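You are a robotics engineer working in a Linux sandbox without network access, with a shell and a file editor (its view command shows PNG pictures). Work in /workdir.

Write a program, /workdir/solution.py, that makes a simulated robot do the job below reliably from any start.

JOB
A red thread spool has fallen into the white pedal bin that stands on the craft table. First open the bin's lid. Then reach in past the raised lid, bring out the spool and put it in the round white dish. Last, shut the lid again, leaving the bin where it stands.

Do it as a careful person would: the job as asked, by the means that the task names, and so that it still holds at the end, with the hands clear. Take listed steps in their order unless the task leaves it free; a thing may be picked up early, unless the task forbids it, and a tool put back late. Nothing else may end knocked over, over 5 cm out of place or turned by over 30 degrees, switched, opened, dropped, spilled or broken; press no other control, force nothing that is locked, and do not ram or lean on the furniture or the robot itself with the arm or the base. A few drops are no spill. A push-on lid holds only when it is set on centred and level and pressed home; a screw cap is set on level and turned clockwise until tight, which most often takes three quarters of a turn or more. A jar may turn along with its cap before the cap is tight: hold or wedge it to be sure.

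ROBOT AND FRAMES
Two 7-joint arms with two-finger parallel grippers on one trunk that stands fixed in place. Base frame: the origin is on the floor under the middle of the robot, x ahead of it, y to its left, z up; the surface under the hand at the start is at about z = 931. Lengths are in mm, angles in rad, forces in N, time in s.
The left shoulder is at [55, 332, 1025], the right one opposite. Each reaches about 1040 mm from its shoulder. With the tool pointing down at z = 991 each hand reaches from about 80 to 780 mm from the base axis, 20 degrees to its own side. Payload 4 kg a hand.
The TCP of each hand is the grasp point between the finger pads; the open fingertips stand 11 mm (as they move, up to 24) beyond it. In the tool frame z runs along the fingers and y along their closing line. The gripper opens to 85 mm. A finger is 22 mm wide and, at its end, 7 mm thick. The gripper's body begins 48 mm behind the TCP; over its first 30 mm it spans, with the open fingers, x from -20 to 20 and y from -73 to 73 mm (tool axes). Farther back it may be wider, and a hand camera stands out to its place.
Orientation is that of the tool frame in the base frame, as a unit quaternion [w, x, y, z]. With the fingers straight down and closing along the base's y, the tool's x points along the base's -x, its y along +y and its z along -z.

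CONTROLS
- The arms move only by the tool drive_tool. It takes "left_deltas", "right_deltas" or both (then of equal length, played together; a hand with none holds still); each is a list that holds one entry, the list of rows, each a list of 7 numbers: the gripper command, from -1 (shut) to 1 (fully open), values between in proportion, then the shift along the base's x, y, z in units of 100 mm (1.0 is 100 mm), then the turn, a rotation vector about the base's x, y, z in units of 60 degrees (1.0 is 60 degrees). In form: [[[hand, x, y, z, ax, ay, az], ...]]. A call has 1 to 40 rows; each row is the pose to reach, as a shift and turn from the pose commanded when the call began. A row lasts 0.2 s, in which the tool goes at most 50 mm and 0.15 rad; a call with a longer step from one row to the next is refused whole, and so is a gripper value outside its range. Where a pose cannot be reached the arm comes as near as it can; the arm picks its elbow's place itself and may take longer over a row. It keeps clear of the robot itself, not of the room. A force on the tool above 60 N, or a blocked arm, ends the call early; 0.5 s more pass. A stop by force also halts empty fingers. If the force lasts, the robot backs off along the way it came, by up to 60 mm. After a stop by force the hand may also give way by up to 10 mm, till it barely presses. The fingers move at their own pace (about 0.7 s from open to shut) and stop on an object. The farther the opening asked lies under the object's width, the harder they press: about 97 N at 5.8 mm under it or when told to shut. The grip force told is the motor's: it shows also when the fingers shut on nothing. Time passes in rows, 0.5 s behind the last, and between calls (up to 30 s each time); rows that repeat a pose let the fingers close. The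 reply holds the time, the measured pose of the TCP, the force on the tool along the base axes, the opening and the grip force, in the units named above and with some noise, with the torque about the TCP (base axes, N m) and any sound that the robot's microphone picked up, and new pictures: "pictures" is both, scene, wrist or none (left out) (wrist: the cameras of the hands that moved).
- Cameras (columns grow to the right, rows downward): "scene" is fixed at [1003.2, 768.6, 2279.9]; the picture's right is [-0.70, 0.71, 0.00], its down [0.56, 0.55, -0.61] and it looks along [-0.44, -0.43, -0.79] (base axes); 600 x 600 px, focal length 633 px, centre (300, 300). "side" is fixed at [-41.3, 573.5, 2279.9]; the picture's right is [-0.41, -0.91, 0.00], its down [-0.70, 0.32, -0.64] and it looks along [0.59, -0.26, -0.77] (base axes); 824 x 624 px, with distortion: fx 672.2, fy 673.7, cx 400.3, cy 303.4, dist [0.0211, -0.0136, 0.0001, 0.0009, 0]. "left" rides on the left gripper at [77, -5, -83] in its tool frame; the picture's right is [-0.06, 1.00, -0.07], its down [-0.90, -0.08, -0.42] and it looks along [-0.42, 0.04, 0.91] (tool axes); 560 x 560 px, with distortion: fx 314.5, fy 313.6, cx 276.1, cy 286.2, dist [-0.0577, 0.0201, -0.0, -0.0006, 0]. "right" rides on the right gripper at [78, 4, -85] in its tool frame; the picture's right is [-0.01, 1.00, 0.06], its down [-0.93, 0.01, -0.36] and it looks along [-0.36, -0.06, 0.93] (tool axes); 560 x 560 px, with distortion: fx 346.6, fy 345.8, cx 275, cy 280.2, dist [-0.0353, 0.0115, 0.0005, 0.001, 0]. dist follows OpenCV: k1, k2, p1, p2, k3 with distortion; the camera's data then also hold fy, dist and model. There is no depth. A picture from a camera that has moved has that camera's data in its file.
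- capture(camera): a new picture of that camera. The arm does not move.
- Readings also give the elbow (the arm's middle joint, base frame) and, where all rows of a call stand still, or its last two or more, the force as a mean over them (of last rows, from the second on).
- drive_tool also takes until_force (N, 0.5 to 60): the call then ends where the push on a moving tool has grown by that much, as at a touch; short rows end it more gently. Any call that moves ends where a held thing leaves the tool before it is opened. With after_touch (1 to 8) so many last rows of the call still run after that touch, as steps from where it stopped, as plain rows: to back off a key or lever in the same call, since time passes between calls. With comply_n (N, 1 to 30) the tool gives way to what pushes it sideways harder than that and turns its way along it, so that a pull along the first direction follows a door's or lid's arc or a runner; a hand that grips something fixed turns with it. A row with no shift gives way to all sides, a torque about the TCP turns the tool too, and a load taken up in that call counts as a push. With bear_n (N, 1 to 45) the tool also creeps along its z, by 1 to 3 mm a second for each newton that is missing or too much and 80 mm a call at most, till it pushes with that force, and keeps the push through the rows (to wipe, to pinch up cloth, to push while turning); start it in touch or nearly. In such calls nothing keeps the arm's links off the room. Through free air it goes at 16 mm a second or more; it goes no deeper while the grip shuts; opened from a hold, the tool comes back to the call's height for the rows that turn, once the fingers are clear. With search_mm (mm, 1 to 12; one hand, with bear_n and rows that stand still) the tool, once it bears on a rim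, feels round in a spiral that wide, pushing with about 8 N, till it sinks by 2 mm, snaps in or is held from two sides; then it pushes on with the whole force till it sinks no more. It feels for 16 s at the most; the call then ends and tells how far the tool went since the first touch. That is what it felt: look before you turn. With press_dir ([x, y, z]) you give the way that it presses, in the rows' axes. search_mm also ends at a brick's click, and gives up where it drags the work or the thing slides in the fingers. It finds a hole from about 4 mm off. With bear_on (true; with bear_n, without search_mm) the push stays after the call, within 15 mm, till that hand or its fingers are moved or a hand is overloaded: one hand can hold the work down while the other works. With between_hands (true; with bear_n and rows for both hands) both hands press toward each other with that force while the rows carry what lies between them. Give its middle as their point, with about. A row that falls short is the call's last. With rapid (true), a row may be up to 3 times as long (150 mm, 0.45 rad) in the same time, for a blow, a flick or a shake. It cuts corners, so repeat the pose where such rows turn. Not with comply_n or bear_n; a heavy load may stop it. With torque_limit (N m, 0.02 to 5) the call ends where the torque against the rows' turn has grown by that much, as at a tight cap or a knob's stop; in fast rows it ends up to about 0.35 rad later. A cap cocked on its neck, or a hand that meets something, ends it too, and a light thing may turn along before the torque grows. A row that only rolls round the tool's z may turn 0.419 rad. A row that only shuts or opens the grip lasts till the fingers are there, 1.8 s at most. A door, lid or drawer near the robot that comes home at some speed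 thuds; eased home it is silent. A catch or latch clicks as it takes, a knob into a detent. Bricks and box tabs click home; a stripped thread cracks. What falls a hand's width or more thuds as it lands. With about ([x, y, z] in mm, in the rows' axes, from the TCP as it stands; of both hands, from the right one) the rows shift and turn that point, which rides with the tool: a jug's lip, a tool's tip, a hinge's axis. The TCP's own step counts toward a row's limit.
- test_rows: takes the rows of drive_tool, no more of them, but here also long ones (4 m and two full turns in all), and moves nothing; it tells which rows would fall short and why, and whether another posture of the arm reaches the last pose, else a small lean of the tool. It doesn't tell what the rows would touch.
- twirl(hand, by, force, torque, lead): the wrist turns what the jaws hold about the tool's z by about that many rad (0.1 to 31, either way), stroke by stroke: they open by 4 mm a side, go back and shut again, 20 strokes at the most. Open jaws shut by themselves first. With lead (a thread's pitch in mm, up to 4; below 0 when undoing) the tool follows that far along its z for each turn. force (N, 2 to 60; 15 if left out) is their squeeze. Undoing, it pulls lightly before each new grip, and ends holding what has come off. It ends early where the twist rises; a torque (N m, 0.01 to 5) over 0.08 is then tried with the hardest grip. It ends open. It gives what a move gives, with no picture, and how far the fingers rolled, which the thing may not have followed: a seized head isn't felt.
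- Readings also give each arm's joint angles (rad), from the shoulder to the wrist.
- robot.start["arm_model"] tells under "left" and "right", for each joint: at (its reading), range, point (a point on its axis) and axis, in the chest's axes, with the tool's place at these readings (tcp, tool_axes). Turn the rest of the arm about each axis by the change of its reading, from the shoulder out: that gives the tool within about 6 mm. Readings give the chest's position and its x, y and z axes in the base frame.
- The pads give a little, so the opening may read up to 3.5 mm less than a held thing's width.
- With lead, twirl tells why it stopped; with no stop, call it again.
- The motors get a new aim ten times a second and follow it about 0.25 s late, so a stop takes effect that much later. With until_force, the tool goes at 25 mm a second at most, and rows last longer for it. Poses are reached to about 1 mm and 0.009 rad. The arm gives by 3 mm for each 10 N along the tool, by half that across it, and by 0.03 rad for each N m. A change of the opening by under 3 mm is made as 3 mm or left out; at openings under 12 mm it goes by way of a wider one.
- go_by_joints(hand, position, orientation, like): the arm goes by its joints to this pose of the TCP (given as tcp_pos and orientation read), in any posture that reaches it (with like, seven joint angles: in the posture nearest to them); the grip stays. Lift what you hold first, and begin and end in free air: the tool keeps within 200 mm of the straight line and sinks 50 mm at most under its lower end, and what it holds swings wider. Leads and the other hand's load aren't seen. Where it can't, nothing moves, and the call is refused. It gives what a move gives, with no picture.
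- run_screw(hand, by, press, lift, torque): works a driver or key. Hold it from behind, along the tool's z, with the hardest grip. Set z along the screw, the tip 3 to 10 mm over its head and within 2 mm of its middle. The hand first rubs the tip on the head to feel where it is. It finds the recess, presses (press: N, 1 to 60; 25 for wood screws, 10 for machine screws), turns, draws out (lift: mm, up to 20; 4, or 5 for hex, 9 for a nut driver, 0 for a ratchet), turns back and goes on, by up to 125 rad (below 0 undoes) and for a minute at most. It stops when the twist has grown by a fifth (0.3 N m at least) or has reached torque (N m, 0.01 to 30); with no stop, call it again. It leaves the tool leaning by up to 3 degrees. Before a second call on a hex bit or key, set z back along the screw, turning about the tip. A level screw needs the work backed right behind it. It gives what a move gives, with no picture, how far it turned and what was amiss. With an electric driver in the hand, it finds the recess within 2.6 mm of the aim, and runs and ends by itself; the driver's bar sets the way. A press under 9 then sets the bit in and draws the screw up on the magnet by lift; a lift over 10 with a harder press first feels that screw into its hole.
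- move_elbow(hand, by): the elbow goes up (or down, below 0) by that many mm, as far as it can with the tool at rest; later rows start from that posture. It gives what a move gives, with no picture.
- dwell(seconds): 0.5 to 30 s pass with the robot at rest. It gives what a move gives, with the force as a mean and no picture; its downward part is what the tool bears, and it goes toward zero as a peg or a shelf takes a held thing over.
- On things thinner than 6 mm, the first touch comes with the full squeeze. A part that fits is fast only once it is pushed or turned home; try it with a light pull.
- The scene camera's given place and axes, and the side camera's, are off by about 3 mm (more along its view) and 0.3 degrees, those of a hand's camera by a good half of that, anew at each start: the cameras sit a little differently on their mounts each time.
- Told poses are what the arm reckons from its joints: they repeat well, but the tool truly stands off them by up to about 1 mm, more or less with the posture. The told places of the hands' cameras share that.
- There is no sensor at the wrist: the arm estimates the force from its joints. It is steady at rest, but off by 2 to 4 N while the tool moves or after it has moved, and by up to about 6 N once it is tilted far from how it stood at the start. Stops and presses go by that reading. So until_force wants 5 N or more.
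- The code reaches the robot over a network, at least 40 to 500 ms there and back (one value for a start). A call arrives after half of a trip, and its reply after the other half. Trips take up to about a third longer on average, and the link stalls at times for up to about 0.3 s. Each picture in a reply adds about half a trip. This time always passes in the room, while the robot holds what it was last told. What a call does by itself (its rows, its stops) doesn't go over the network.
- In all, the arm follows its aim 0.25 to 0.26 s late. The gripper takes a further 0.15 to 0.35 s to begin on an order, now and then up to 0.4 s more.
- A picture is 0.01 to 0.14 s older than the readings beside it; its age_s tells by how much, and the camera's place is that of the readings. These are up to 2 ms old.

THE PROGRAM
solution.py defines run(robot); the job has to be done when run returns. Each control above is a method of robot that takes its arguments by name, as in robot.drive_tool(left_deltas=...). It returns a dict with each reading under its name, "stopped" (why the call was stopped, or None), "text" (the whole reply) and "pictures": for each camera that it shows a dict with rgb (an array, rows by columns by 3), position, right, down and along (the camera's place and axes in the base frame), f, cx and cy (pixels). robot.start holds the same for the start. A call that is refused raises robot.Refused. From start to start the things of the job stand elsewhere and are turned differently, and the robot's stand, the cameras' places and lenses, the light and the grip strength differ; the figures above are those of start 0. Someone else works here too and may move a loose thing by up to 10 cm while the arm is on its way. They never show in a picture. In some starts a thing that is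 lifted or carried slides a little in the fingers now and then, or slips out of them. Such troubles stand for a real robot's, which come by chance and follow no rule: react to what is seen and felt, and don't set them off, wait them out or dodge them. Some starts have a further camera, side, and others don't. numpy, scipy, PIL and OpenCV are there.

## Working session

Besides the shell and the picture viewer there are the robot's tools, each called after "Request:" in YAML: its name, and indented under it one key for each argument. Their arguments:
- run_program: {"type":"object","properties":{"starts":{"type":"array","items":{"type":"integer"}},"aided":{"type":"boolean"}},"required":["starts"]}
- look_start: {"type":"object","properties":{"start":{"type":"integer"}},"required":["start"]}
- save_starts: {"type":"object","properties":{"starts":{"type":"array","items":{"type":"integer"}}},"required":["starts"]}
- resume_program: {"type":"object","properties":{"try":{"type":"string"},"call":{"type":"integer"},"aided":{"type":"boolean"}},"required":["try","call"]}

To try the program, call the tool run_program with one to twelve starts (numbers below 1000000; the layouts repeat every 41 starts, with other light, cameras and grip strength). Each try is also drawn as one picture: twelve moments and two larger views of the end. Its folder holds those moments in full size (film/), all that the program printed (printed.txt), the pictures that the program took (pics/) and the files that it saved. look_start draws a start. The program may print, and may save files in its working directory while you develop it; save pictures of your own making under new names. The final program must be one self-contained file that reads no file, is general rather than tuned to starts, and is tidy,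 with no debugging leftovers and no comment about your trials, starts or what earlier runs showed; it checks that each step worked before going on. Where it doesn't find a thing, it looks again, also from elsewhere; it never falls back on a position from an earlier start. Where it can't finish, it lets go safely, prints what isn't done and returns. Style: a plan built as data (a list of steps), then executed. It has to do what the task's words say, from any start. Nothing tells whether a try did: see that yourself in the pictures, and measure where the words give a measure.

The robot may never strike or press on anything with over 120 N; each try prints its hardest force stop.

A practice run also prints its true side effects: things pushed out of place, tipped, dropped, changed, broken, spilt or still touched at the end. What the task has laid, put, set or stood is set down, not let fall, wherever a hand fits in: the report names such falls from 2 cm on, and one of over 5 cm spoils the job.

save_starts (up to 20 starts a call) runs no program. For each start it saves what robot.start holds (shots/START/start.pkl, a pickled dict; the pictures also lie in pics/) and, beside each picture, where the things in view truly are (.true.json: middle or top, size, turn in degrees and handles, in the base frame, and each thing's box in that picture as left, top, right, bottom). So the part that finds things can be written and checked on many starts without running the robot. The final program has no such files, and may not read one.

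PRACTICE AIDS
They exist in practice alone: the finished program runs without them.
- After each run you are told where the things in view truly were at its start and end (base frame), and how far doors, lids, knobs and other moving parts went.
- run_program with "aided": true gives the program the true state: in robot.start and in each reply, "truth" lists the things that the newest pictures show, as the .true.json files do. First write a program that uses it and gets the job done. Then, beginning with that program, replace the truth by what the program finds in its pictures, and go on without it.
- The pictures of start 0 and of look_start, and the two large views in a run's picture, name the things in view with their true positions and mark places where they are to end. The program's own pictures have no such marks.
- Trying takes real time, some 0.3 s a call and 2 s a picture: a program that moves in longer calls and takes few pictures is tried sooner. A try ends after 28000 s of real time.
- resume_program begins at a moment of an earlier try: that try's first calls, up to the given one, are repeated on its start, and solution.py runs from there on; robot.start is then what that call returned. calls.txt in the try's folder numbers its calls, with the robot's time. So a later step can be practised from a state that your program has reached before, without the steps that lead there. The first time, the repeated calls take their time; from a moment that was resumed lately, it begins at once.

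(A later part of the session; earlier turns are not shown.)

```bash
cd /workdir && sed -n '420,470p' src/e_job.py; cat src/f_run.py; cat src/a_kin.py
```

```text
        arm.let_go()
        arm.move([arm.pos - 25 * rot[:, 2] + 8 * UP, above + 10 * UP], rot, 8)

    def put_spool(self):
        for _ in range(4):
            if self.spool_placed:
                return
            self.dish = Dish(*self.dish.foot[:2], self.bin.foot + 1, self.dish.radius)
            landing = self.landing(self.dish.floor, self.dish)
            if (landing is None or landing[2] < 5) and self.nearer_arm(self.dish.rim) is self.other:
                self.hand_over()
            pos, rot, spare = self.carry_to(self.dish.floor, self.dish)
            seen = track_dish(self.look(), self.dish)
            if seen:
                self.set_down(pos + seen.floor - self.dish.floor, rot, spare)
                self.check_dish()
                return
            self.dish = required(self.dish_near(self.dish, self.look_at(self.dish.rim, 400, 1.0)), "the dish is gone")

    def check_dish(self):
        for dip in (1.0, 0.7):
            view = self.look_at(self.dish.rim, 330, dip)
            self.dish = self.dish_near(self.dish, view) or self.dish
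            self.spool_placed = shows_spool_in(view, self.dish)
            if self.spool_placed:
                break
        return self.spool_placed

    # ------------------------------------------------------------ ending

    def withdraw(self):
        self.leave_bin()
        self.look_at(self.bin.mouth - 60 * UP, 450, 0.6)
        self.measure_bin()

    def hands_are_clear(self):
        centres, radii = self.balls()
        return np.min(self.bin.distance(centres, self.lid, False) - radii) > 15

    def lay_spool_aside(self):
        """Set the spool down beside the bin if it is held."""
        self.leave_bin()
        for arm in self.arms:
            if arm.holds():
                self.use(arm)
                aside = 2 * self.bin.radius * level(azimuth(self.dish.rim - self.bin.mouth))
                self.set_down(*self.carry_to(self.bin.axis_at(self.bin.foot) + aside))


# ---------------------------------------------------------------- the plan

# `back`: how many steps to go back when the check fails. `vital`: whether the later steps depend on this one.
Step = namedtuple("Step", "name action check back vital", defaults=(0, True))

PLAN = [
    Step("find the bin", Job.find_bin, lambda job: job.bin_found),
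    Step("find the dish", Job.find_dish, lambda job: job.dish is not None),
    Step("open the lid", Job.open_lid, Job.lid_is_open),
    Step("bring out the spool", Job.fetch_spool, Job.spool_is_out, back=1),
    Step("put the spool in the dish", Job.put_spool, lambda job: job.spool_placed, back=2),
    Step("have the bin where it stood", Job.restore_bin, Job.bin_is_home, back=3, vital=False),
    Step("shut the lid", Job.shut_lid, Job.lid_is_shut),
    Step("take the hands away", Job.withdraw, lambda job: job.hands_are_clear() and job.lid_is_shut(), back=1),
]
GIVING_UP = [("lay the spool aside", Job.lay_spool_aside), ("put the bin back", Job.restore_bin),
             ("take the hands away", Job.withdraw)]
TRIES = 4


def attempt(job, name, action):
    try:
        action(job)
    except (Failed, job.robot.Refused) as trouble:
        print(f"{name}: {trouble}")


def run(robot):
    job, at, failures, undone = Job(robot), 0, [0] * len(PLAN), []
    while at < len(PLAN):
        step = PLAN[at]
        attempt(job, step.name, step.action)
        if step.check(job):
            at += 1
            continue
        failures[at] += 1
        if job.bin_found:
            attempt(job, "look at the bin again", Job.measure_bin)
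        if failures[at] < TRIES:
            at -= step.back
        elif step.vital:
            undone += PLAN[at:]
            for name, action in GIVING_UP if job.bin_found else []:
                attempt(job, name, action)
            break
        else:
            undone.append(step)
            at += 1
    print("Not done: " + "; ".join(step.name for step in undone) if undone else "The job is done.")
import contextlib
import itertools
from collections import namedtuple
from functools import cached_property

import cv2
import numpy as np
from scipy import ndimage, optimize
from scipy.spatial.transform import Rotation, Slerp

UP = np.array([0.0, 0.0, 1.0])
HANDS = ("left", "right")


class Failed(Exception):
    """A step could not be done."""


# ---------------------------------------------------------------- geometry

def unit(v):
    v = np.asarray(v, float)
    return v / np.linalg.norm(v, axis=-1, keepdims=True)


def level(angle):
    """The horizontal unit vector(s) at this azimuth."""
    return np.stack([np.cos(angle), np.sin(angle), np.zeros_like(angle, dtype=float)], -1)


def azimuth(v):
    return np.arctan2(v[..., 1], v[..., 0])


def wrap(angle):
    return (angle + np.pi) % (2 * np.pi) - np.pi


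def turn(axis, angle):
    """Rotation matrices about one unit axis, for an angle or an array of them."""
    k = np.array([[0, -axis[2], axis[1]], [axis[2], 0, -axis[0]], [-axis[1], axis[0], 0]])
    a = np.asarray(angle, float)[..., None, None]
    return np.eye(3) + np.sin(a) * k + (1 - np.cos(a)) * (k @ k)


def turn_between(start, end):
    """The rotation vector, in base axes, that takes one orientation to another."""
    return Rotation.from_matrix(end @ start.T).as_rotvec()


def tool_frame(along, camera_side):
    """Tool axes with the fingers pointing `along` and the hand camera toward `camera_side`."""
    z = unit(along)
    x = unit(camera_side - z * np.sum(camera_side * z, -1, keepdims=True))
    return np.stack(np.broadcast_arrays(x, np.cross(z, x), z), -1)


def apply(rot, v):
    return np.einsum("...ij,...j->...i", rot, v)


class Chain:
    """Kinematics of one arm, referred to its upright posture with all joints at zero."""

    def __init__(self, model, chest):
        self.limits = np.array(model["range"])
        self.axes = unit(model["axis"])
        self.points = np.array(model["point"]) + chest
        self.tcp = np.array(model["tcp"]) + chest
        self.tool = Rotation.from_matrix(np.array(model["tool_axes"]).T).as_matrix()
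        rot, shift = self.links(-np.array(model["at"]))
        self.axes, self.points = apply(rot, self.axes), apply(rot, self.points) + shift
        self.tcp, self.tool = rot[6] @ self.tcp + shift[6], rot[6] @ self.tool
        self.shoulder = np.append(self.points[0, :2], self.points[1, 2])
        self.upper, self.fore = np.diff(self.points[[1, 3, 5], 2])

    def links(self, q):
        """Rotation and shift of each of the seven links at joint angles q (..., 7)."""
        rot, shift, out = np.eye(3), np.zeros(3), []
        for i in range(7):
            step = turn(self.axes[i], q[..., i])
            shift = shift + apply(rot, self.points[i] - step @ self.points[i])
            rot = rot @ step
            out.append((rot, shift))
        return np.stack([o[0] for o in out], -3), np.stack([o[1] for o in out], -2)

    def pose(self, q):
        rot, shift = self.links(q)
        return rot[..., 6, :, :] @ self.tcp + shift[..., 6, :], rot[..., 6, :, :] @ self.tool

    def solve(self, pos, rot, twist=0.0):
        """Joint angles for a tool pose, NaN out of reach. The third is `twist`: at 0 the elbow is on top."""
        whole = rot @ self.tool.T
        wrist = pos + whole @ (self.points[5] - self.tcp) - self.shoulder
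        upper, fore = self.upper, self.fore
        with np.errstate(invalid="ignore"):
            elbow = np.arccos((np.sum(wrist ** 2, -1) - upper ** 2 - fore ** 2) / (2 * upper * fore))
            aside = self.points[5, 1] - self.shoulder[1] + fore * np.sin(elbow) * np.sin(twist)
            out = np.sqrt(wrist[..., 0] ** 2 + wrist[..., 1] ** 2 - aside ** 2)
        swing = wrap(azimuth(wrist) - np.arctan2(aside, out))
        lean = (np.arctan2(out, wrist[..., 2])
                - np.arctan2(fore * np.sin(elbow) * np.cos(twist), upper + fore * np.cos(elbow)))
        forearm = turn(UP, swing) @ turn((0, 1, 0), lean) @ turn(UP, twist) @ turn((0, 1, 0), elbow)
        m = np.swapaxes(forearm, -1, -2) @ whole
        q = np.stack([swing, lean, twist + 0 * swing, elbow, np.arctan2(m[..., 1, 2], m[..., 0, 2]),
                      np.arccos(np.clip(m[..., 2, 2], -1, 1)), np.arctan2(m[..., 2, 1], -m[..., 2, 0])], -1)
        return q * np.sign(self.axes[:, 1] + self.axes[:, 2])

    def outreach(self, q):
        """About how far the wrist stands out from the shoulder's upright axis."""
        return self.upper * np.sin(q[..., 1]) + self.fore * np.sin(q[..., 1] + q[..., 3])

    def slack(self, q):
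        """How far the nearest joint is from its limit (rad); negative where q is no posture."""
        return np.nan_to_num(np.minimum(q - self.limits[:, 0], self.limits[:, 1] - q).min(-1), nan=-9.0)

    def follow(self, q, pos, rot):
        """The postures in which the robot, moving its joints least, takes the tool through these poses."""
        postures = []
        for p, r in zip(np.moveaxis(pos, -2, 0), np.moveaxis(rot, -3, 0)):
            for share in (0.34, 0.5, 1.0, 1.0):
                turns, shifts = self.links(q)
                axes = apply(turns, self.axes)
                tcp = turns[..., 6, :, :] @ self.tcp + shifts[..., 6, :]
                levers = tcp[..., None, :] - apply(turns, self.points) - shifts
                effect = np.concatenate([np.cross(axes, levers) / 1000, axes], -1)
                twist = np.cross(turns[..., 6, :, :] @ self.tool, r, axis=-2).sum(-1) / 2
                error = np.concatenate([(p - tcp) / 1000, twist], -1)[..., None]
                gram = np.swapaxes(effect, -1, -2) @ effect + 1e-5 * np.eye(6)
                q = q + share * (effect @ np.linalg.solve(gram, error))[..., 0]
            postures.append(q)
        return np.stack(postures, -2)
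```

```bash
cd /workdir && cat src/c_plan.py
```

```text
# ---------------------------------------------------------------- the bin, the arm's body, the room

LID_OPEN = np.radians(94)     # the hinge's stop
LID_PUSHED = np.radians(92)   # how far the finger takes the lid: past its balance, short of the stop
LID_LEFT = np.radians(-2.3)   # where on the arc the lower finger is well clear of the shut lid's tab


class Bin:
    """The pedal bin. Its parts are laid out in proportion to its radius and height."""

    def __init__(self, x, y, radius, foot, top, facing):
        self.params = np.array([x, y, radius, foot, top, facing], float)
        self.radius, self.foot, self.top, self.facing = radius, foot, top, facing
        self.height = top - foot
        self.floor, self.bore = foot + 0.07 * self.height, 0.925 * radius
        self.mouth = np.array([x, y, top], float)
        front = level(facing)
        self.axes = np.column_stack([front, np.cross(UP, front), UP])
        self.hinge = self.mouth - radius * front + 4 * UP
        self.tab_end, self.tab_half = 2.16 * radius, 0.3 * radius

    def shifted(self, shift):
        return Bin(*self.mouth[:2] + shift[:2], *self.params[2:])

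    def axis_at(self, z):
        return self.mouth + np.multiply.outer(np.asarray(z) - self.top, UP)

    def lid_axes(self, angle):
        """Columns: from the hinge to the tab, along the hinge, out of the lid's top."""
        return self.axes @ turn((0, -1, 0), angle)

    def distance(self, points, lid, hollow):
        r = self.radius
        p = (points - self.mouth) @ self.axes
        out = np.hypot(p[..., 0], p[..., 1]) - 0.955 * r
        wall = outside((np.abs(out) if hollow else out) - 0.03 * r, p[..., 2])
        pedal = outside(np.abs(p[..., 0] - 1.2 * r) - 0.22 * r, np.abs(p[..., 1]) - 0.4 * r,
                        p[..., 2] + 0.86 * self.height)
        hinge = outside(np.abs(p[..., 0] + 0.98 * r) - 0.07 * r, np.abs(p[..., 1]) - 0.3 * r,
                        np.abs(p[..., 2] + 15) - 25)
        p = (points - self.hinge) @ self.lid_axes(lid)
        out = np.hypot(p[..., 0] - r, p[..., 1]) - 0.98 * r
        cover = outside(out, np.maximum(-2 - p[..., 2], p[..., 2] - dome(-out)))
        tab = outside(np.abs(p[..., 0] - 2.05 * r) - 0.14 * r, np.abs(p[..., 1]) - self.tab_half,
                      np.abs(p[..., 2] - 2) - 3)
        return np.minimum.reduce([wall, pedal, hinge, cover, tab])

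    def outline(self, eye, lid):
        """The edges seen from outside: of the dark bands, the sides, the mouth, the lid, its tab and the pedal."""
        r, h = self.radius, self.height
        toward, half = azimuth(eye - self.mouth), np.arccos(min(r / np.hypot(*(eye - self.mouth)[:2]), 0.99))
        near = level(toward + half * np.linspace(-0.92, 0.92, 26))
        far = level(toward + np.pi + (np.pi - half) * np.linspace(-1, 1, 30))
        lines = [(self.axis_at(self.top - 7) + 0.988 * r * near, True),
                 (self.axis_at(self.foot + 25.5) + 0.973 * r * near[::-1], True),
                 (self.mouth + (0.96 if lid > 0.5 else np.nan) * r * far, True)]
        lines += [(self.axis_at(self.foot + h * np.linspace(0.12, 0.92, 12)) + 0.977 * r * level(toward + side), False)
                  for side in (-half, half)]
        axes = self.lid_axes(lid)
        middle = self.hinge + r * axes[:, 0]
        lines.append(silhouette(eye, middle, axes, r * np.array([0.992, 0.992, 0.9, 0.8, 0.5]),
                                h * np.array([-0.004, 0.0255, 0.057, 0.075, 0.102])))
        lines += dark_plate(eye, middle, axes, 0.96 * r, 1.153 * r, 0.287 * r, 2.5, 6.0)
        return lines + dark_plate(eye, self.axis_at(self.foot), self.axes, r, 1.39 * r, 0.373 * r, 0.102 * h, 0.122 * h)


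class Spool:
    """The spool on the level `base`: standing, or lying with its axis at the azimuth `heading`.

    The fingers take it by its flanges: a lying one from end to end, or across the flange at the `end` 1 or -1.
    """

    def __init__(self, x, y, base, radius, heading=0.0, lying=False, end=0):
        self.params = np.array([x, y, base, radius, heading, lying, end], float)
        self.radius, self.length, self.lying, self.end = radius, 3.06 * radius, bool(lying), end
        self.axis = level(heading) if lying else UP
        self.height = 2 * radius if lying else self.length
        self.span = self.length if lying and not end else 2 * radius
        self.centre = np.array([x, y, base + self.height / 2])
        self.top = self.centre + self.height / 2 * UP + 0.45 * end * self.length * self.axis

    def shifted(self, shift):
        return Spool(*self.params[:3] + shift, *self.params[3:])

    def grips(self):
        return [Spool(*self.params[:6], end) for end in ((0, 1, -1) if self.lying else (0,))]

    def headings(self, toward):
        """The sides on which the hand camera may be for the fingers to close on the flanges."""
        if self.lying:
            return azimuth(self.axis) + np.radians([0, 180] if self.end else [-90, 90])
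        return toward + np.radians(range(-160, 161, 20))

    def depths(self, least):
        """How far past the top the fingertips may go, farthest first, to have `least` mm or more in their grip."""
        if self.end:
            return self.radius + np.array([7.0, 3.0])
        return [depth for depth in (self.height / 2, 0.35 * self.height, 9, 6, 4, 1) if depth >= least]

    def facing(self, eye):
        """Axes with the first across the spool toward the eye and the third out of its nearer end."""
        sight = unit(eye - self.centre)
        return tool_frame(self.axis * (1 if sight @ self.axis > 0 else -1), sight), abs(sight @ self.axis) > 0.85

    def outline(self, eye):
        """The edges seen: of the nearer flange and, unless it is seen end on, of the other one and the thread."""
        axes, end_on = self.facing(eye)
        r, end, shown = self.radius, self.length / 2 * UP, np.nan if end_on else 1
        lines = [0.97 * end + r * level(np.radians(range(0, 360, 15))), shown * r * level(np.linspace(-1.3, 1.3, 10)) - end]
        lines += [np.linspace(-0.6 * end, 0.4 * end, 8) + [0, shown * side * r, 0] for side in (-0.89, 0.89)]
        return [(self.centre + line @ axes.T, False) for line in lines]

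    def surfaces(self, eye):
        """Points seen on the thread (end on: round the spool), and points on the flanges."""
        axes, end_on = self.facing(eye)
        r, end = self.radius, self.length / 2 * UP
        ring, arc = r * level(np.radians(range(0, 360, 45))), r * level(np.linspace(-0.9, 0.9, 5))
        if end_on:
            thread, flanges = [end + 1.6 * ring], [end + 0.6 * ring]
        else:
            thread = [0.89 * arc + share * end for share in (-0.6, -0.3, 0, 0.3)]
            flanges = [end + 0.6 * ring, arc + 0.93 * end, arc - 0.93 * end]
        return [self.centre + np.concatenate(part) @ axes.T for part in (thread, flanges)]


class Dish:
    """The dish, by the radius of its rim and the level that it stands on."""

    def __init__(self, x, y, foot, radius):
        self.radius, self.foot = radius, np.array([x, y, foot])
        self.rim, self.floor = self.foot + 0.63 * radius * UP, self.foot + 7 * UP

    def balls(self):
        return self.rim - 3 * UP + (self.radius - 2) * level(np.radians(range(0, 360, 5))), np.full(72, 1.5)

    def outline(self, eye):
        return [silhouette(eye, self.foot, np.eye(3), *self.radius * np.array([[1.008, 0.85], [0.61, 0.25]]))]


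def silhouette(eye, origin, axes, radii, heights, count=48):
    """The outline of a convex body that is round about the third of these axes."""
    eye = (eye - origin) @ axes
    around = level(np.linspace(0, 2 * np.pi, count, endpoint=False))
    outmost = np.argmax((radii - (around @ eye)[:, None]) / np.maximum(np.abs(eye[2] - heights), 1), 1)
    return origin + (radii[outmost, None] * around + heights[outmost, None] * UP) @ axes.T, False


def dark_plate(eye, origin, axes, root, end, half, bottom, top):
    """The three free edges of a dark plate that sticks out along the first of these axes."""
    eye = (eye - origin) @ axes
    corner, above, lines = (end - root) / 4, eye[2] > bottom, []
    for a, b, faced, count in (((root + corner, -half), (end - corner, -half), eye[1] < -half, 5),
                               ((end, corner - half), (end, half - corner), eye[0] > end, 8),
                               ((end - corner, half), (root + corner, half), eye[1] > half, 5)):
        z = bottom if faced == above else top
        lines.append((origin + np.linspace([*a, z], [*b, z], count)[::1 if above else -1] @ axes.T, True))
    return lines


def dome(inset):
    """Height of the lid's top over the hinge, this far in from its rim."""
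    return np.clip(9 + 0.7 * inset, 9, 32)


def outside(*excess):
    """Signed distance from a solid, given by how much a point exceeds each of its bounds."""
    return np.sqrt(sum(np.maximum(e, 0) ** 2 for e in excess)) + np.minimum(np.maximum.reduce(excess), 0)


def fingertip(opening):
    """How far the fingertips stand beyond the TCP at this opening."""
    return np.sqrt(57 ** 2 - (opening / 2 - 5) ** 2) - 32.5


class Body:
    """An arm with its hand, as a set of balls."""

    def __init__(self, chain, camera, opening, fingers=True, load=None):
        shoulder, elbow, wrist = chain.points[[1, 3, 5]]
        balls = [(2, shoulder + t * (elbow - shoulder), 58) for t in (0.5, 0.65, 0.8)] + [(3, elbow, 68)]
        balls += [(3, elbow + t * (wrist - elbow), r) for t, r in ((0.2, 57), (0.33, 48), (0.42, 44), (0.48, 42), (0.53, 40))]
        balls += [(3, elbow + t * (wrist - elbow), 39) for t in np.linspace(0.58, 1, 10)]
        balls += [(4, wrist + side * chain.axes[5], 38) for side in (-22, 22)]
        hand = [((0, 0, z), 38) for z in np.linspace(-285, -122, 8)]
        hand += [((-38, 0, -108), 19), ((-38, 0, -92), 19), ((55, 0, -110), 10), (camera, 22)]
        hand += [((60, y, -149), 19) for y in (-34, 0, 34)]
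        for side in (-1, 1):
            hand += [((0, side * 18, -76), 27), ((0, side * (48 + 0.09 * opening), -65 - 0.25 * opening), 16)]
            if fingers:
                hand += [((0, side * (opening / 2 + 16), fingertip(opening) - 50), 17)]
                hand += [((x, side * (opening / 2 + 4), fingertip(opening) - z), 4.5)
                         for x in (-7, 7) for z in (4, 18)]
        if load is not None:
            hand.append(load)
        balls += [(6, chain.tcp + chain.tool @ np.array(c, float), r) for c, r in hand]
        self.chain = chain
        self.link, self.centres, self.radii = (np.array(column) for column in zip(*balls))

    def place(self, q):
        rot, shift = self.chain.links(q)
        return np.concatenate([self.centres[self.link == i] @ np.swapaxes(rot[..., i, :, :], -1, -2)
                               + shift[..., i, None, :] for i in np.unique(self.link)], -2)


class Space:
    """The room as one arm has to mind it, and the ways through it."""

    def __init__(self, body, bin_, lid, others, hollow=False, clutter=0.0):
        self.body, self.chain, self.bin, self.lid = body, body.chain, bin_, lid
        self.others, self.hollow, self.clutter = others, hollow, clutter
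        self.bounds = self.chain.limits + [0.12, -0.12]
        self.bounds[3, 0], self.bounds[5, 0] = 0.3, 0.4

    def gaps(self, q, lid=None):
        """The free distance round each ball of the arm."""
        p = self.body.place(q)
        table = outside(p[..., 2] - self.bin.foot - self.clutter, 120 - p[..., 0])
        mast = np.hypot(p[..., 0], p[..., 1]) - np.where(p[..., 2] > 1600, 150, 70)
        plate = outside(p[..., 0] - 150, np.abs(p[..., 1]) - 450, p[..., 2] - 780)
        own = p - self.chain.shoulder
        shoulder = outside(np.hypot(own[..., 0], own[..., 1]) - 75, own[..., 2] - 70)
        gap = np.minimum.reduce([self.bin.distance(p, self.lid if lid is None else lid, self.hollow),
                                 table, mast, plate, shoulder])
        centres, radii = self.others
        apart = np.sum(p * p, -1)[..., None] - 2 * p @ centres.T + np.sum(centres * centres, -1)
        return np.minimum(gap, (np.sqrt(np.abs(apart)) - radii).min(-1)) - self.body.radii

    def allows(self, q):
        """Whether the joints are well within their limits, and the wrist is not right over the shoulder."""
        with np.errstate(invalid="ignore"):
            return np.all((q >= self.bounds[:, 0]) & (q <= self.bounds[:, 1]), -1) & (self.chain.outreach(q) > 110)

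    def choose(self, pos, rot, cost, enough):
        """Of many tool poses, the one with most room for its cost: (index, posture, room), or None."""
        q = self.chain.solve(pos, rot)
        usable = np.flatnonzero(self.allows(q))
        if not len(usable):
            return None
        gaps = self.gaps(q[usable])
        room, elbowroom = gaps.min(-1), gaps[:, self.body.link < 6].min(-1)
        best = np.argmax(np.minimum(room, enough) + 0.4 * np.minimum(elbowroom, 22) - np.broadcast_to(cost, len(q))[usable])
        return usable[best], q[usable[best]], room[best]

    def smooth(self, corners, enough):
        """A path of postures through the corners, bent away from everything nearer than `enough`."""
        corners = np.array(corners)
        along = np.append(0, np.cumsum(np.linalg.norm(np.diff(corners, axis=0), axis=1) + 1e-6))
        count = int(np.clip(along[-1] / 0.1, 16, 36))
        path = np.column_stack([np.interp(np.linspace(0, along[-1], count), along, c) for c in corners.T])
        scale = np.array([500, 500, 400, 400, 250, 300, 110.0])
        free = [0, 1, 3, 4, 5, 6]
        nudges = np.vstack([np.zeros(7), np.diag(0.2 / scale)[free]])[:, None]

        def cost(x):
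            path[1:-1, free] = x.reshape(-1, 6) / scale[free]
            near = np.maximum(1 - self.gaps(path[1:-1] + nudges) / enough, 0)
            crowding = 4000 * np.sum(near ** 3, -1)
            steps = np.diff(path, axis=0) * scale
            slope = (crowding[1:] - crowding[0]).T / 0.2 + 2 * (steps[:-1] - steps[1:])[:, free]
            return crowding[0].sum() + np.sum(steps ** 2), slope.ravel()

        bounds = np.tile(self.bounds[free] * scale[free, None], (count - 2, 1))
        result = optimize.minimize(cost, (path * scale)[1:-1, free].ravel(), jac=True, method="L-BFGS-B",
                                   bounds=bounds, options={"maxiter": 60, "ftol": 1e-4})
        path[1:-1, free] = result.x.reshape(-1, 6) / scale[free]
        return path

    def room(self, path, lid=None):
        """The least free distance along a path of postures; none where a joint meets its limit."""
        return np.where(self.chain.slack(path) > 0.02, self.gaps(path, lid).min(-1), -np.inf).min(-1)

    def paths(self, start, goal, enough):
        """Paths of postures from one to another: the direct one first, then wider and wider detours."""
        random = np.random.default_rng(0)
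        corners = np.array([start, goal])
        for spread in (0.15, 0.3, 0.5, 0.8, 1.1):
            yield ndimage.zoom(self.smooth(corners, enough), (3, 1), order=1, mode="nearest")
            stops = np.clip([start, goal] + random.normal(0, spread, (120, 2, 7)) * [1, 1, 0, 1, 1, 1, 1], *self.bounds.T)
            detours = np.concatenate([np.linspace(a, b, 14, axis=1) for a, b in
                                      ((start, stops[:, 0]), (stops[:, 0], stops[:, 1]), (stops[:, 1], goal))], 1)
            strides = np.linalg.norm(np.gradient(detours, axis=1), axis=-1)
            corners = detours[np.argmin(np.sum(strides * (20 + np.maximum(enough - self.gaps(detours).min(-1), 0) ** 2), 1))]
            yield ndimage.zoom(corners, (3, 1), order=1, mode="nearest")


def grid(*values):
    return [g.ravel() for g in np.meshgrid(*values, indexing="ij")]


def ramp(x, low, high):
    return np.clip((x - low) / (high - low), 0, 1)


LID_STANDOFF = 50.0   # the fingers come to the lid and leave it along their own length


class Swing:
    """A way for the hand to go along with the lid, whose tab lies loosely between its fingers.

    From shut to open the hand's angle to the lid's edge goes from `skew` to `skew_open`, and it comes
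    to point at the lid's underside by `pitch`. As the bin slides easily, the finger that bears the lid
    keeps to one spot of it. Only above the angle `steep`, where the lid weighs little on it, may the
    hand move round the rim, by `bearing`: the tab of the upright lid is often out of reach.
    """

    def __init__(self, bin_, shutting, *style):
        self.bin, self.shutting, self.opening = bin_, shutting, style[-1]
        self.style = [np.asarray(v, float)[..., None] for v in style]

    def hold(self, angles):
        """Tool pose in the lid's axes with the lid on the lower finger, and its play under the upper."""
        bearing, skew, skew_open, pitch, steep, flip, opening = self.style
        r = self.bin.radius
        bearing = bearing * ramp(angles, steep, 1.55)
        skew = bearing + skew + (skew_open - skew) * ramp(angles, 0.1, 1.5)
        pitch = (pitch * ramp(angles, 0.1, LID_PUSHED))[..., None]
        z = np.sin(pitch) * UP - np.cos(pitch) * level(-skew)
        y = np.cos(pitch) * UP + np.sin(pitch) * level(-skew)
        x = np.cross(y, z)
        outward, jaws = level(-bearing), opening[..., None] * y
        span = 1.06 * r - (0.07 * r + 18) * ramp(np.abs(bearing), 0, 0.2) + 11 * np.abs(np.sum(x * outward, -1))
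        tip = [r, 0, 0] + span[..., None] * outward + (0 if self.shutting else jaws)
        across, back = grid((-11, 0, 11), np.arange(0, 37, 4.0))
        upper = tip[..., None, :] + across[:, None] * x[..., None, :] - back[:, None] * z[..., None, :]
        lower = upper - jaws[..., None, :]

        def faces(p):
            inset = 0.98 * r - np.hypot(p[..., 0] - r, p[..., 1])
            on_tab = (p[..., 0] < self.bin.tab_end + 1) & (np.abs(p[..., 1]) < self.bin.tab_half + 1)
            return np.select([inset > -1, on_tab], [-3, 0], 1e3), np.select([inset > -1, on_tab], [dome(inset), 5], -1e3)

        rise = (faces(lower)[0] - lower[..., 2]).min(-1)
        pos = tip + rise[..., None] * UP - jaws / 2 - fingertip(opening)[..., None] * z
        rot = np.stack([flip[..., None] * x, flip[..., None] * y, z], -1)
        return pos, rot, (upper[..., 2] - faces(upper)[1]).min(-1) + rise

    def poses(self, angles, back=0.0):
        """Tool poses at these lid angles, drawn `back` mm out along the fingers."""
        angles = np.asarray(angles)
        pos, rot, play = self.hold(angles)
        if self.shutting:
            pos = pos - (np.minimum(play, 40) / 2 * ramp(angles, 1.0, 1.4))[..., None] * UP
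        axes = self.bin.lid_axes(angles)
        return self.bin.hinge + apply(axes, pos - np.asarray(back)[..., None] * rot[..., 2]), axes @ rot


def plan_swing(space, shutting):
    """The best way for this arm to take the lid through its arc, and the posture to begin in."""
    bin_, chain, lid = space.bin, space.chain, space.lid if shutting else LID_PUSHED
    if shutting:
        ends = np.radians(grid((-100, -80, -60, -40, 0, 40, 60, 80, 100), range(-90, 91, 15), range(0, 49, 8), (25, 42, 58))).T
        ends = ends[np.where(ends[:, 0] == 0, ends[:, 3] > 1, np.abs(ends[:, 1]) < 0.8)]
        openings = np.arange(28, 85, 4.0)
        play = Swing(bin_, True, ends[:, :1], 0, *ends.T[1:, :, None], 1, openings).hold(np.array([lid]))[2][..., 0]
        ends = np.column_stack([ends, openings[np.argmin(np.abs(play - 26), 1)]])[play.max(1) > 16]
    else:
        ends = np.column_stack(grid(0, np.radians(range(-105, 106, 15)), np.radians(range(0, 113, 14)), 1, 45))
    skew, flip, twist, end = grid(np.radians(range(-90, 91, 10)), (-1, 1), (-0.5, 0, 0.5), range(len(ends)))
    styles = np.column_stack([ends[end, 0], skew, ends[end, 1:4], flip, ends[end, 4]])
    share = np.r_[0, np.linspace(0, 1, 20), 1][::-1 if shutting else 1]
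    back = np.r_[LID_STANDOFF, np.zeros(20), LID_STANDOFF]
    angles = LID_LEFT + (lid - LID_LEFT) * share
    usable = slice(None)
    for part in (share == 1, share == 0, slice(None)):
        styles, twist = styles[usable], twist[usable]
        swing = Swing(bin_, shutting, *styles.T)
        q = chain.solve(*swing.poses(angles[part], back[part]), twist[:, None])
        usable = space.allows(q).all(-1)
    strides = np.abs(np.diff(q, axis=1))
    usable &= (swing.hold(angles)[2].min(-1) > 8) & (strides.max((1, 2)) < 0.6)
    cost = ((20 if shutting else 5) * styles[:, 3] ** 2 + 20 * (styles[:, 0] != 0) + 6 * np.abs(styles[:, 0])
            - 20 * styles[:, 4] + 3 * np.abs(styles[:, 1] - styles[:, 2]) + 6 * np.abs(twist)
            + 2 * strides.max(-1).sum(-1) + 8 * strides[..., 0].sum(-1))
    best = [i for i in np.argsort(cost) if usable[i]][:500]
    if not best:
        return None
    styles, cost = styles[best], cost[best]
    q = chain.follow(q[best, 0], *Swing(bin_, shutting, *styles.T).poses(angles, back))
    room, slack = space.room(q, np.maximum(angles, 0)), chain.slack(q).min(-1)
    cost += (10 * np.abs(q[..., 2]).max(-1) - np.minimum(room, 20) - 40 * np.minimum(slack, 0.35)
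             - 15 * np.minimum(q[..., 5].min(-1), 0.8))
    return next(((Swing(bin_, shutting, *styles[i]), q[i, 0]) for i in np.argsort(cost)
                 if room[i] > 6 and slack[i] > 0.08), None)


def hanging(heading, tilt):
    """Tool axes with the fingers down, tilted toward the side `heading` where the hand camera is."""
    tilt = np.asarray(tilt)[..., None]
    return tool_frame(level(heading) * np.sin(tilt) - UP * np.cos(tilt), level(heading) + UP)


def plan_reach(space, place, part, headings):
    """The roomiest posture that has the point `part` of the tool at `place`, and its room.

    The fingers close about level. In the bin they point about down; outside they may lean to reach farther.
    """
    toward = azimuth(place - space.chain.shoulder)
    searches, slant = (((0.08, 5), (0.015, 4)), 0.6) if space.hollow else (((0.2, 7), (0.04, 4)), 0.26)
    best, found = (0.0, 0.0), None
    for step, count in searches:
        heading, ahead, aside = grid(headings, *(b + step * np.arange(-count, count + 1) for b in best))
        along = np.outer(ahead, level(toward)) + np.outer(aside, level(toward + np.pi / 2)) - UP
        rot = tool_frame(along, level(heading))
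        rot[np.abs(rot[:, 2, 1]) > slant] = np.nan
        cost = np.abs(wrap(heading - toward)) + 4 * np.hypot(ahead, aside) + 12 * np.abs(rot[:, 2, 1])
        found = space.choose(place - rot @ part, rot, cost, 15.0)
        if found is None:
            return None, -np.inf
        headings, best = heading[found[0]], (ahead[found[0]], aside[found[0]])
    return found[1:]


def plan_grasp(space, spool, least):
    """The posture whose fingertips get the deepest grip on the spool, of `least` mm or more; or None."""
    toward = azimuth(spool.centre - space.chain.shoulder)
    for depth in spool.depths(least):
        q, room = plan_reach(space, spool.top - depth * UP, fingertip(spool.span) * UP, spool.headings(toward))
        if room > (1.5 if depth < 10 else 4):
            return q
    return None


def plan_shove(space, way):
    """A low pose with a side of the open hand near the bin's wall toward `way`, or None.

    Gives the TCP from the bin's mouth, the tool's axes, and how far it has to go to touch.
    """
    bin_, steps, found, merit = space.bin, np.arange(0, 60.0), None, -np.inf
    for z in np.arange(bin_.floor + 115, bin_.top - 0.3 * bin_.height, 10):
        wall = bin_.axis_at(z) + (bin_.bore - 31) * way
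        for side in (-1, 1):
            q, room = plan_reach(space, wall, np.array([0, side * 58.5, -40]), azimuth(way) + side * np.radians([90, 105, 120]))
            if room < 2:
                continue
            balls = space.body.place(q) + np.multiply.outer(steps, way)[:, None]
            gaps = bin_.distance(balls, space.lid, True) - space.body.radii
            touch = np.argmax(gaps.min(1) < 0)
            square = unit((balls[touch, np.argmin(gaps[touch])] - bin_.mouth)[:2]) @ way[:2]
            worth = min(gaps[touch, space.body.link < 6].min(), 15) + min(room, 7) + 100 * square - 0.2 * z
            if worth > merit:
                pos, rot = space.chain.pose(q)
                found, merit = (pos - bin_.mouth, rot, steps[touch]), worth
    return found


def plan_dive(space, depth):
    """A path of postures that takes the TCP from over the bin's mouth down to the level `depth`, or None."""
    bin_, chain = space.bin, space.chain
    toward = azimuth(bin_.mouth - chain.shoulder)
    ahead, aside, tilt = grid(range(-90, 61, 10), range(-45, 46, 15), np.radians(range(-4, 65, 3)))
    offsets = np.outer(ahead, level(toward)) + np.outer(aside, level(toward + np.pi / 2))
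    paths = costs = None
    for z in np.linspace(depth, bin_.top + 90, 9):
        q = chain.solve(bin_.axis_at(z) + offsets, hanging(toward + 0 * tilt, tilt))
        q = q[space.allows(q)]
        if not len(q):
            return None
        crowding = np.maximum(24 - space.gaps(q).min(-1), 0) ** 2
        if paths is None:
            pos, rot = chain.pose(q)
            first = np.argmin(crowding + 0.1 * np.linalg.norm(pos - bin_.axis_at(z), axis=1) + 200 * rot[:, 2, 2])
            paths, costs = q[first][None, None], np.zeros(1)
            continue
        keep = np.argsort(crowding + 20 * np.sum((q - paths[np.argmin(costs), 0]) ** 2, -1))[:250]
        totals = costs + 600 * np.sum((q[keep, None] - paths[:, 0]) ** 2, -1)
        paths = np.concatenate([q[keep, None], paths[totals.argmin(1)]], 1)
        costs = totals.min(1) + crowding[keep]
    path = space.smooth(paths[np.argmin(costs)], 24.0)
    return path if space.room(path) > 4 else None


def plan_set_down(space, held, spot, dish=None):
    """How to set the held spool on a spot, as upright as the arm's reach allows.

    Gives the posture just above, the TCP where the spool should touch, and how much lower it may go; or None.
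    """
    toward = azimuth(spot - space.chain.shoulder)
    swerve, tilt = np.radians(grid(range(-60, 61, 10), range(-16, 73, 2)))
    rot = hanging(toward + swerve, tilt)
    lean = np.arccos(np.abs(rot[:, 2] @ held.axis).clip(0, 1))
    height = held.spool.length / 2 * np.cos(lean) + held.spool.radius * np.sin(lean)
    spare = np.full(len(tilt), 14.0)
    if dish is not None:
        slope = np.maximum(np.abs(tilt), 0.1)
        spare = np.minimum(spare, spot[2] + height + (dish.radius * np.cos(slope) - 14) / np.sin(slope) - dish.rim[2] - 4)
    pos = spot + np.outer(height + np.maximum(-spare, 0), UP) - rot @ held.centre
    down = space.chain.solve(pos, rot)
    cramped = np.where(space.allows(down), np.maximum(-space.gaps(np.nan_to_num(down)).min(-1), 0), 1e3)
    cost = 3 * cramped + 20 * np.minimum(lean, np.pi / 2 - lean + 0.3) + 4 * np.abs(swerve) + 2 * np.abs(tilt)
    cost += 25 * np.maximum(0.6 - np.nan_to_num(down[:, 3]), 0)
    found = space.choose(pos + 45 * UP - 25 * rot[..., 2], rot, cost, 0.0)
    if found is None or cramped[found[0]] > space.clutter - 15:
        return None
    return found[1], pos[found[0]], max(spare[found[0]], 0.0)
```

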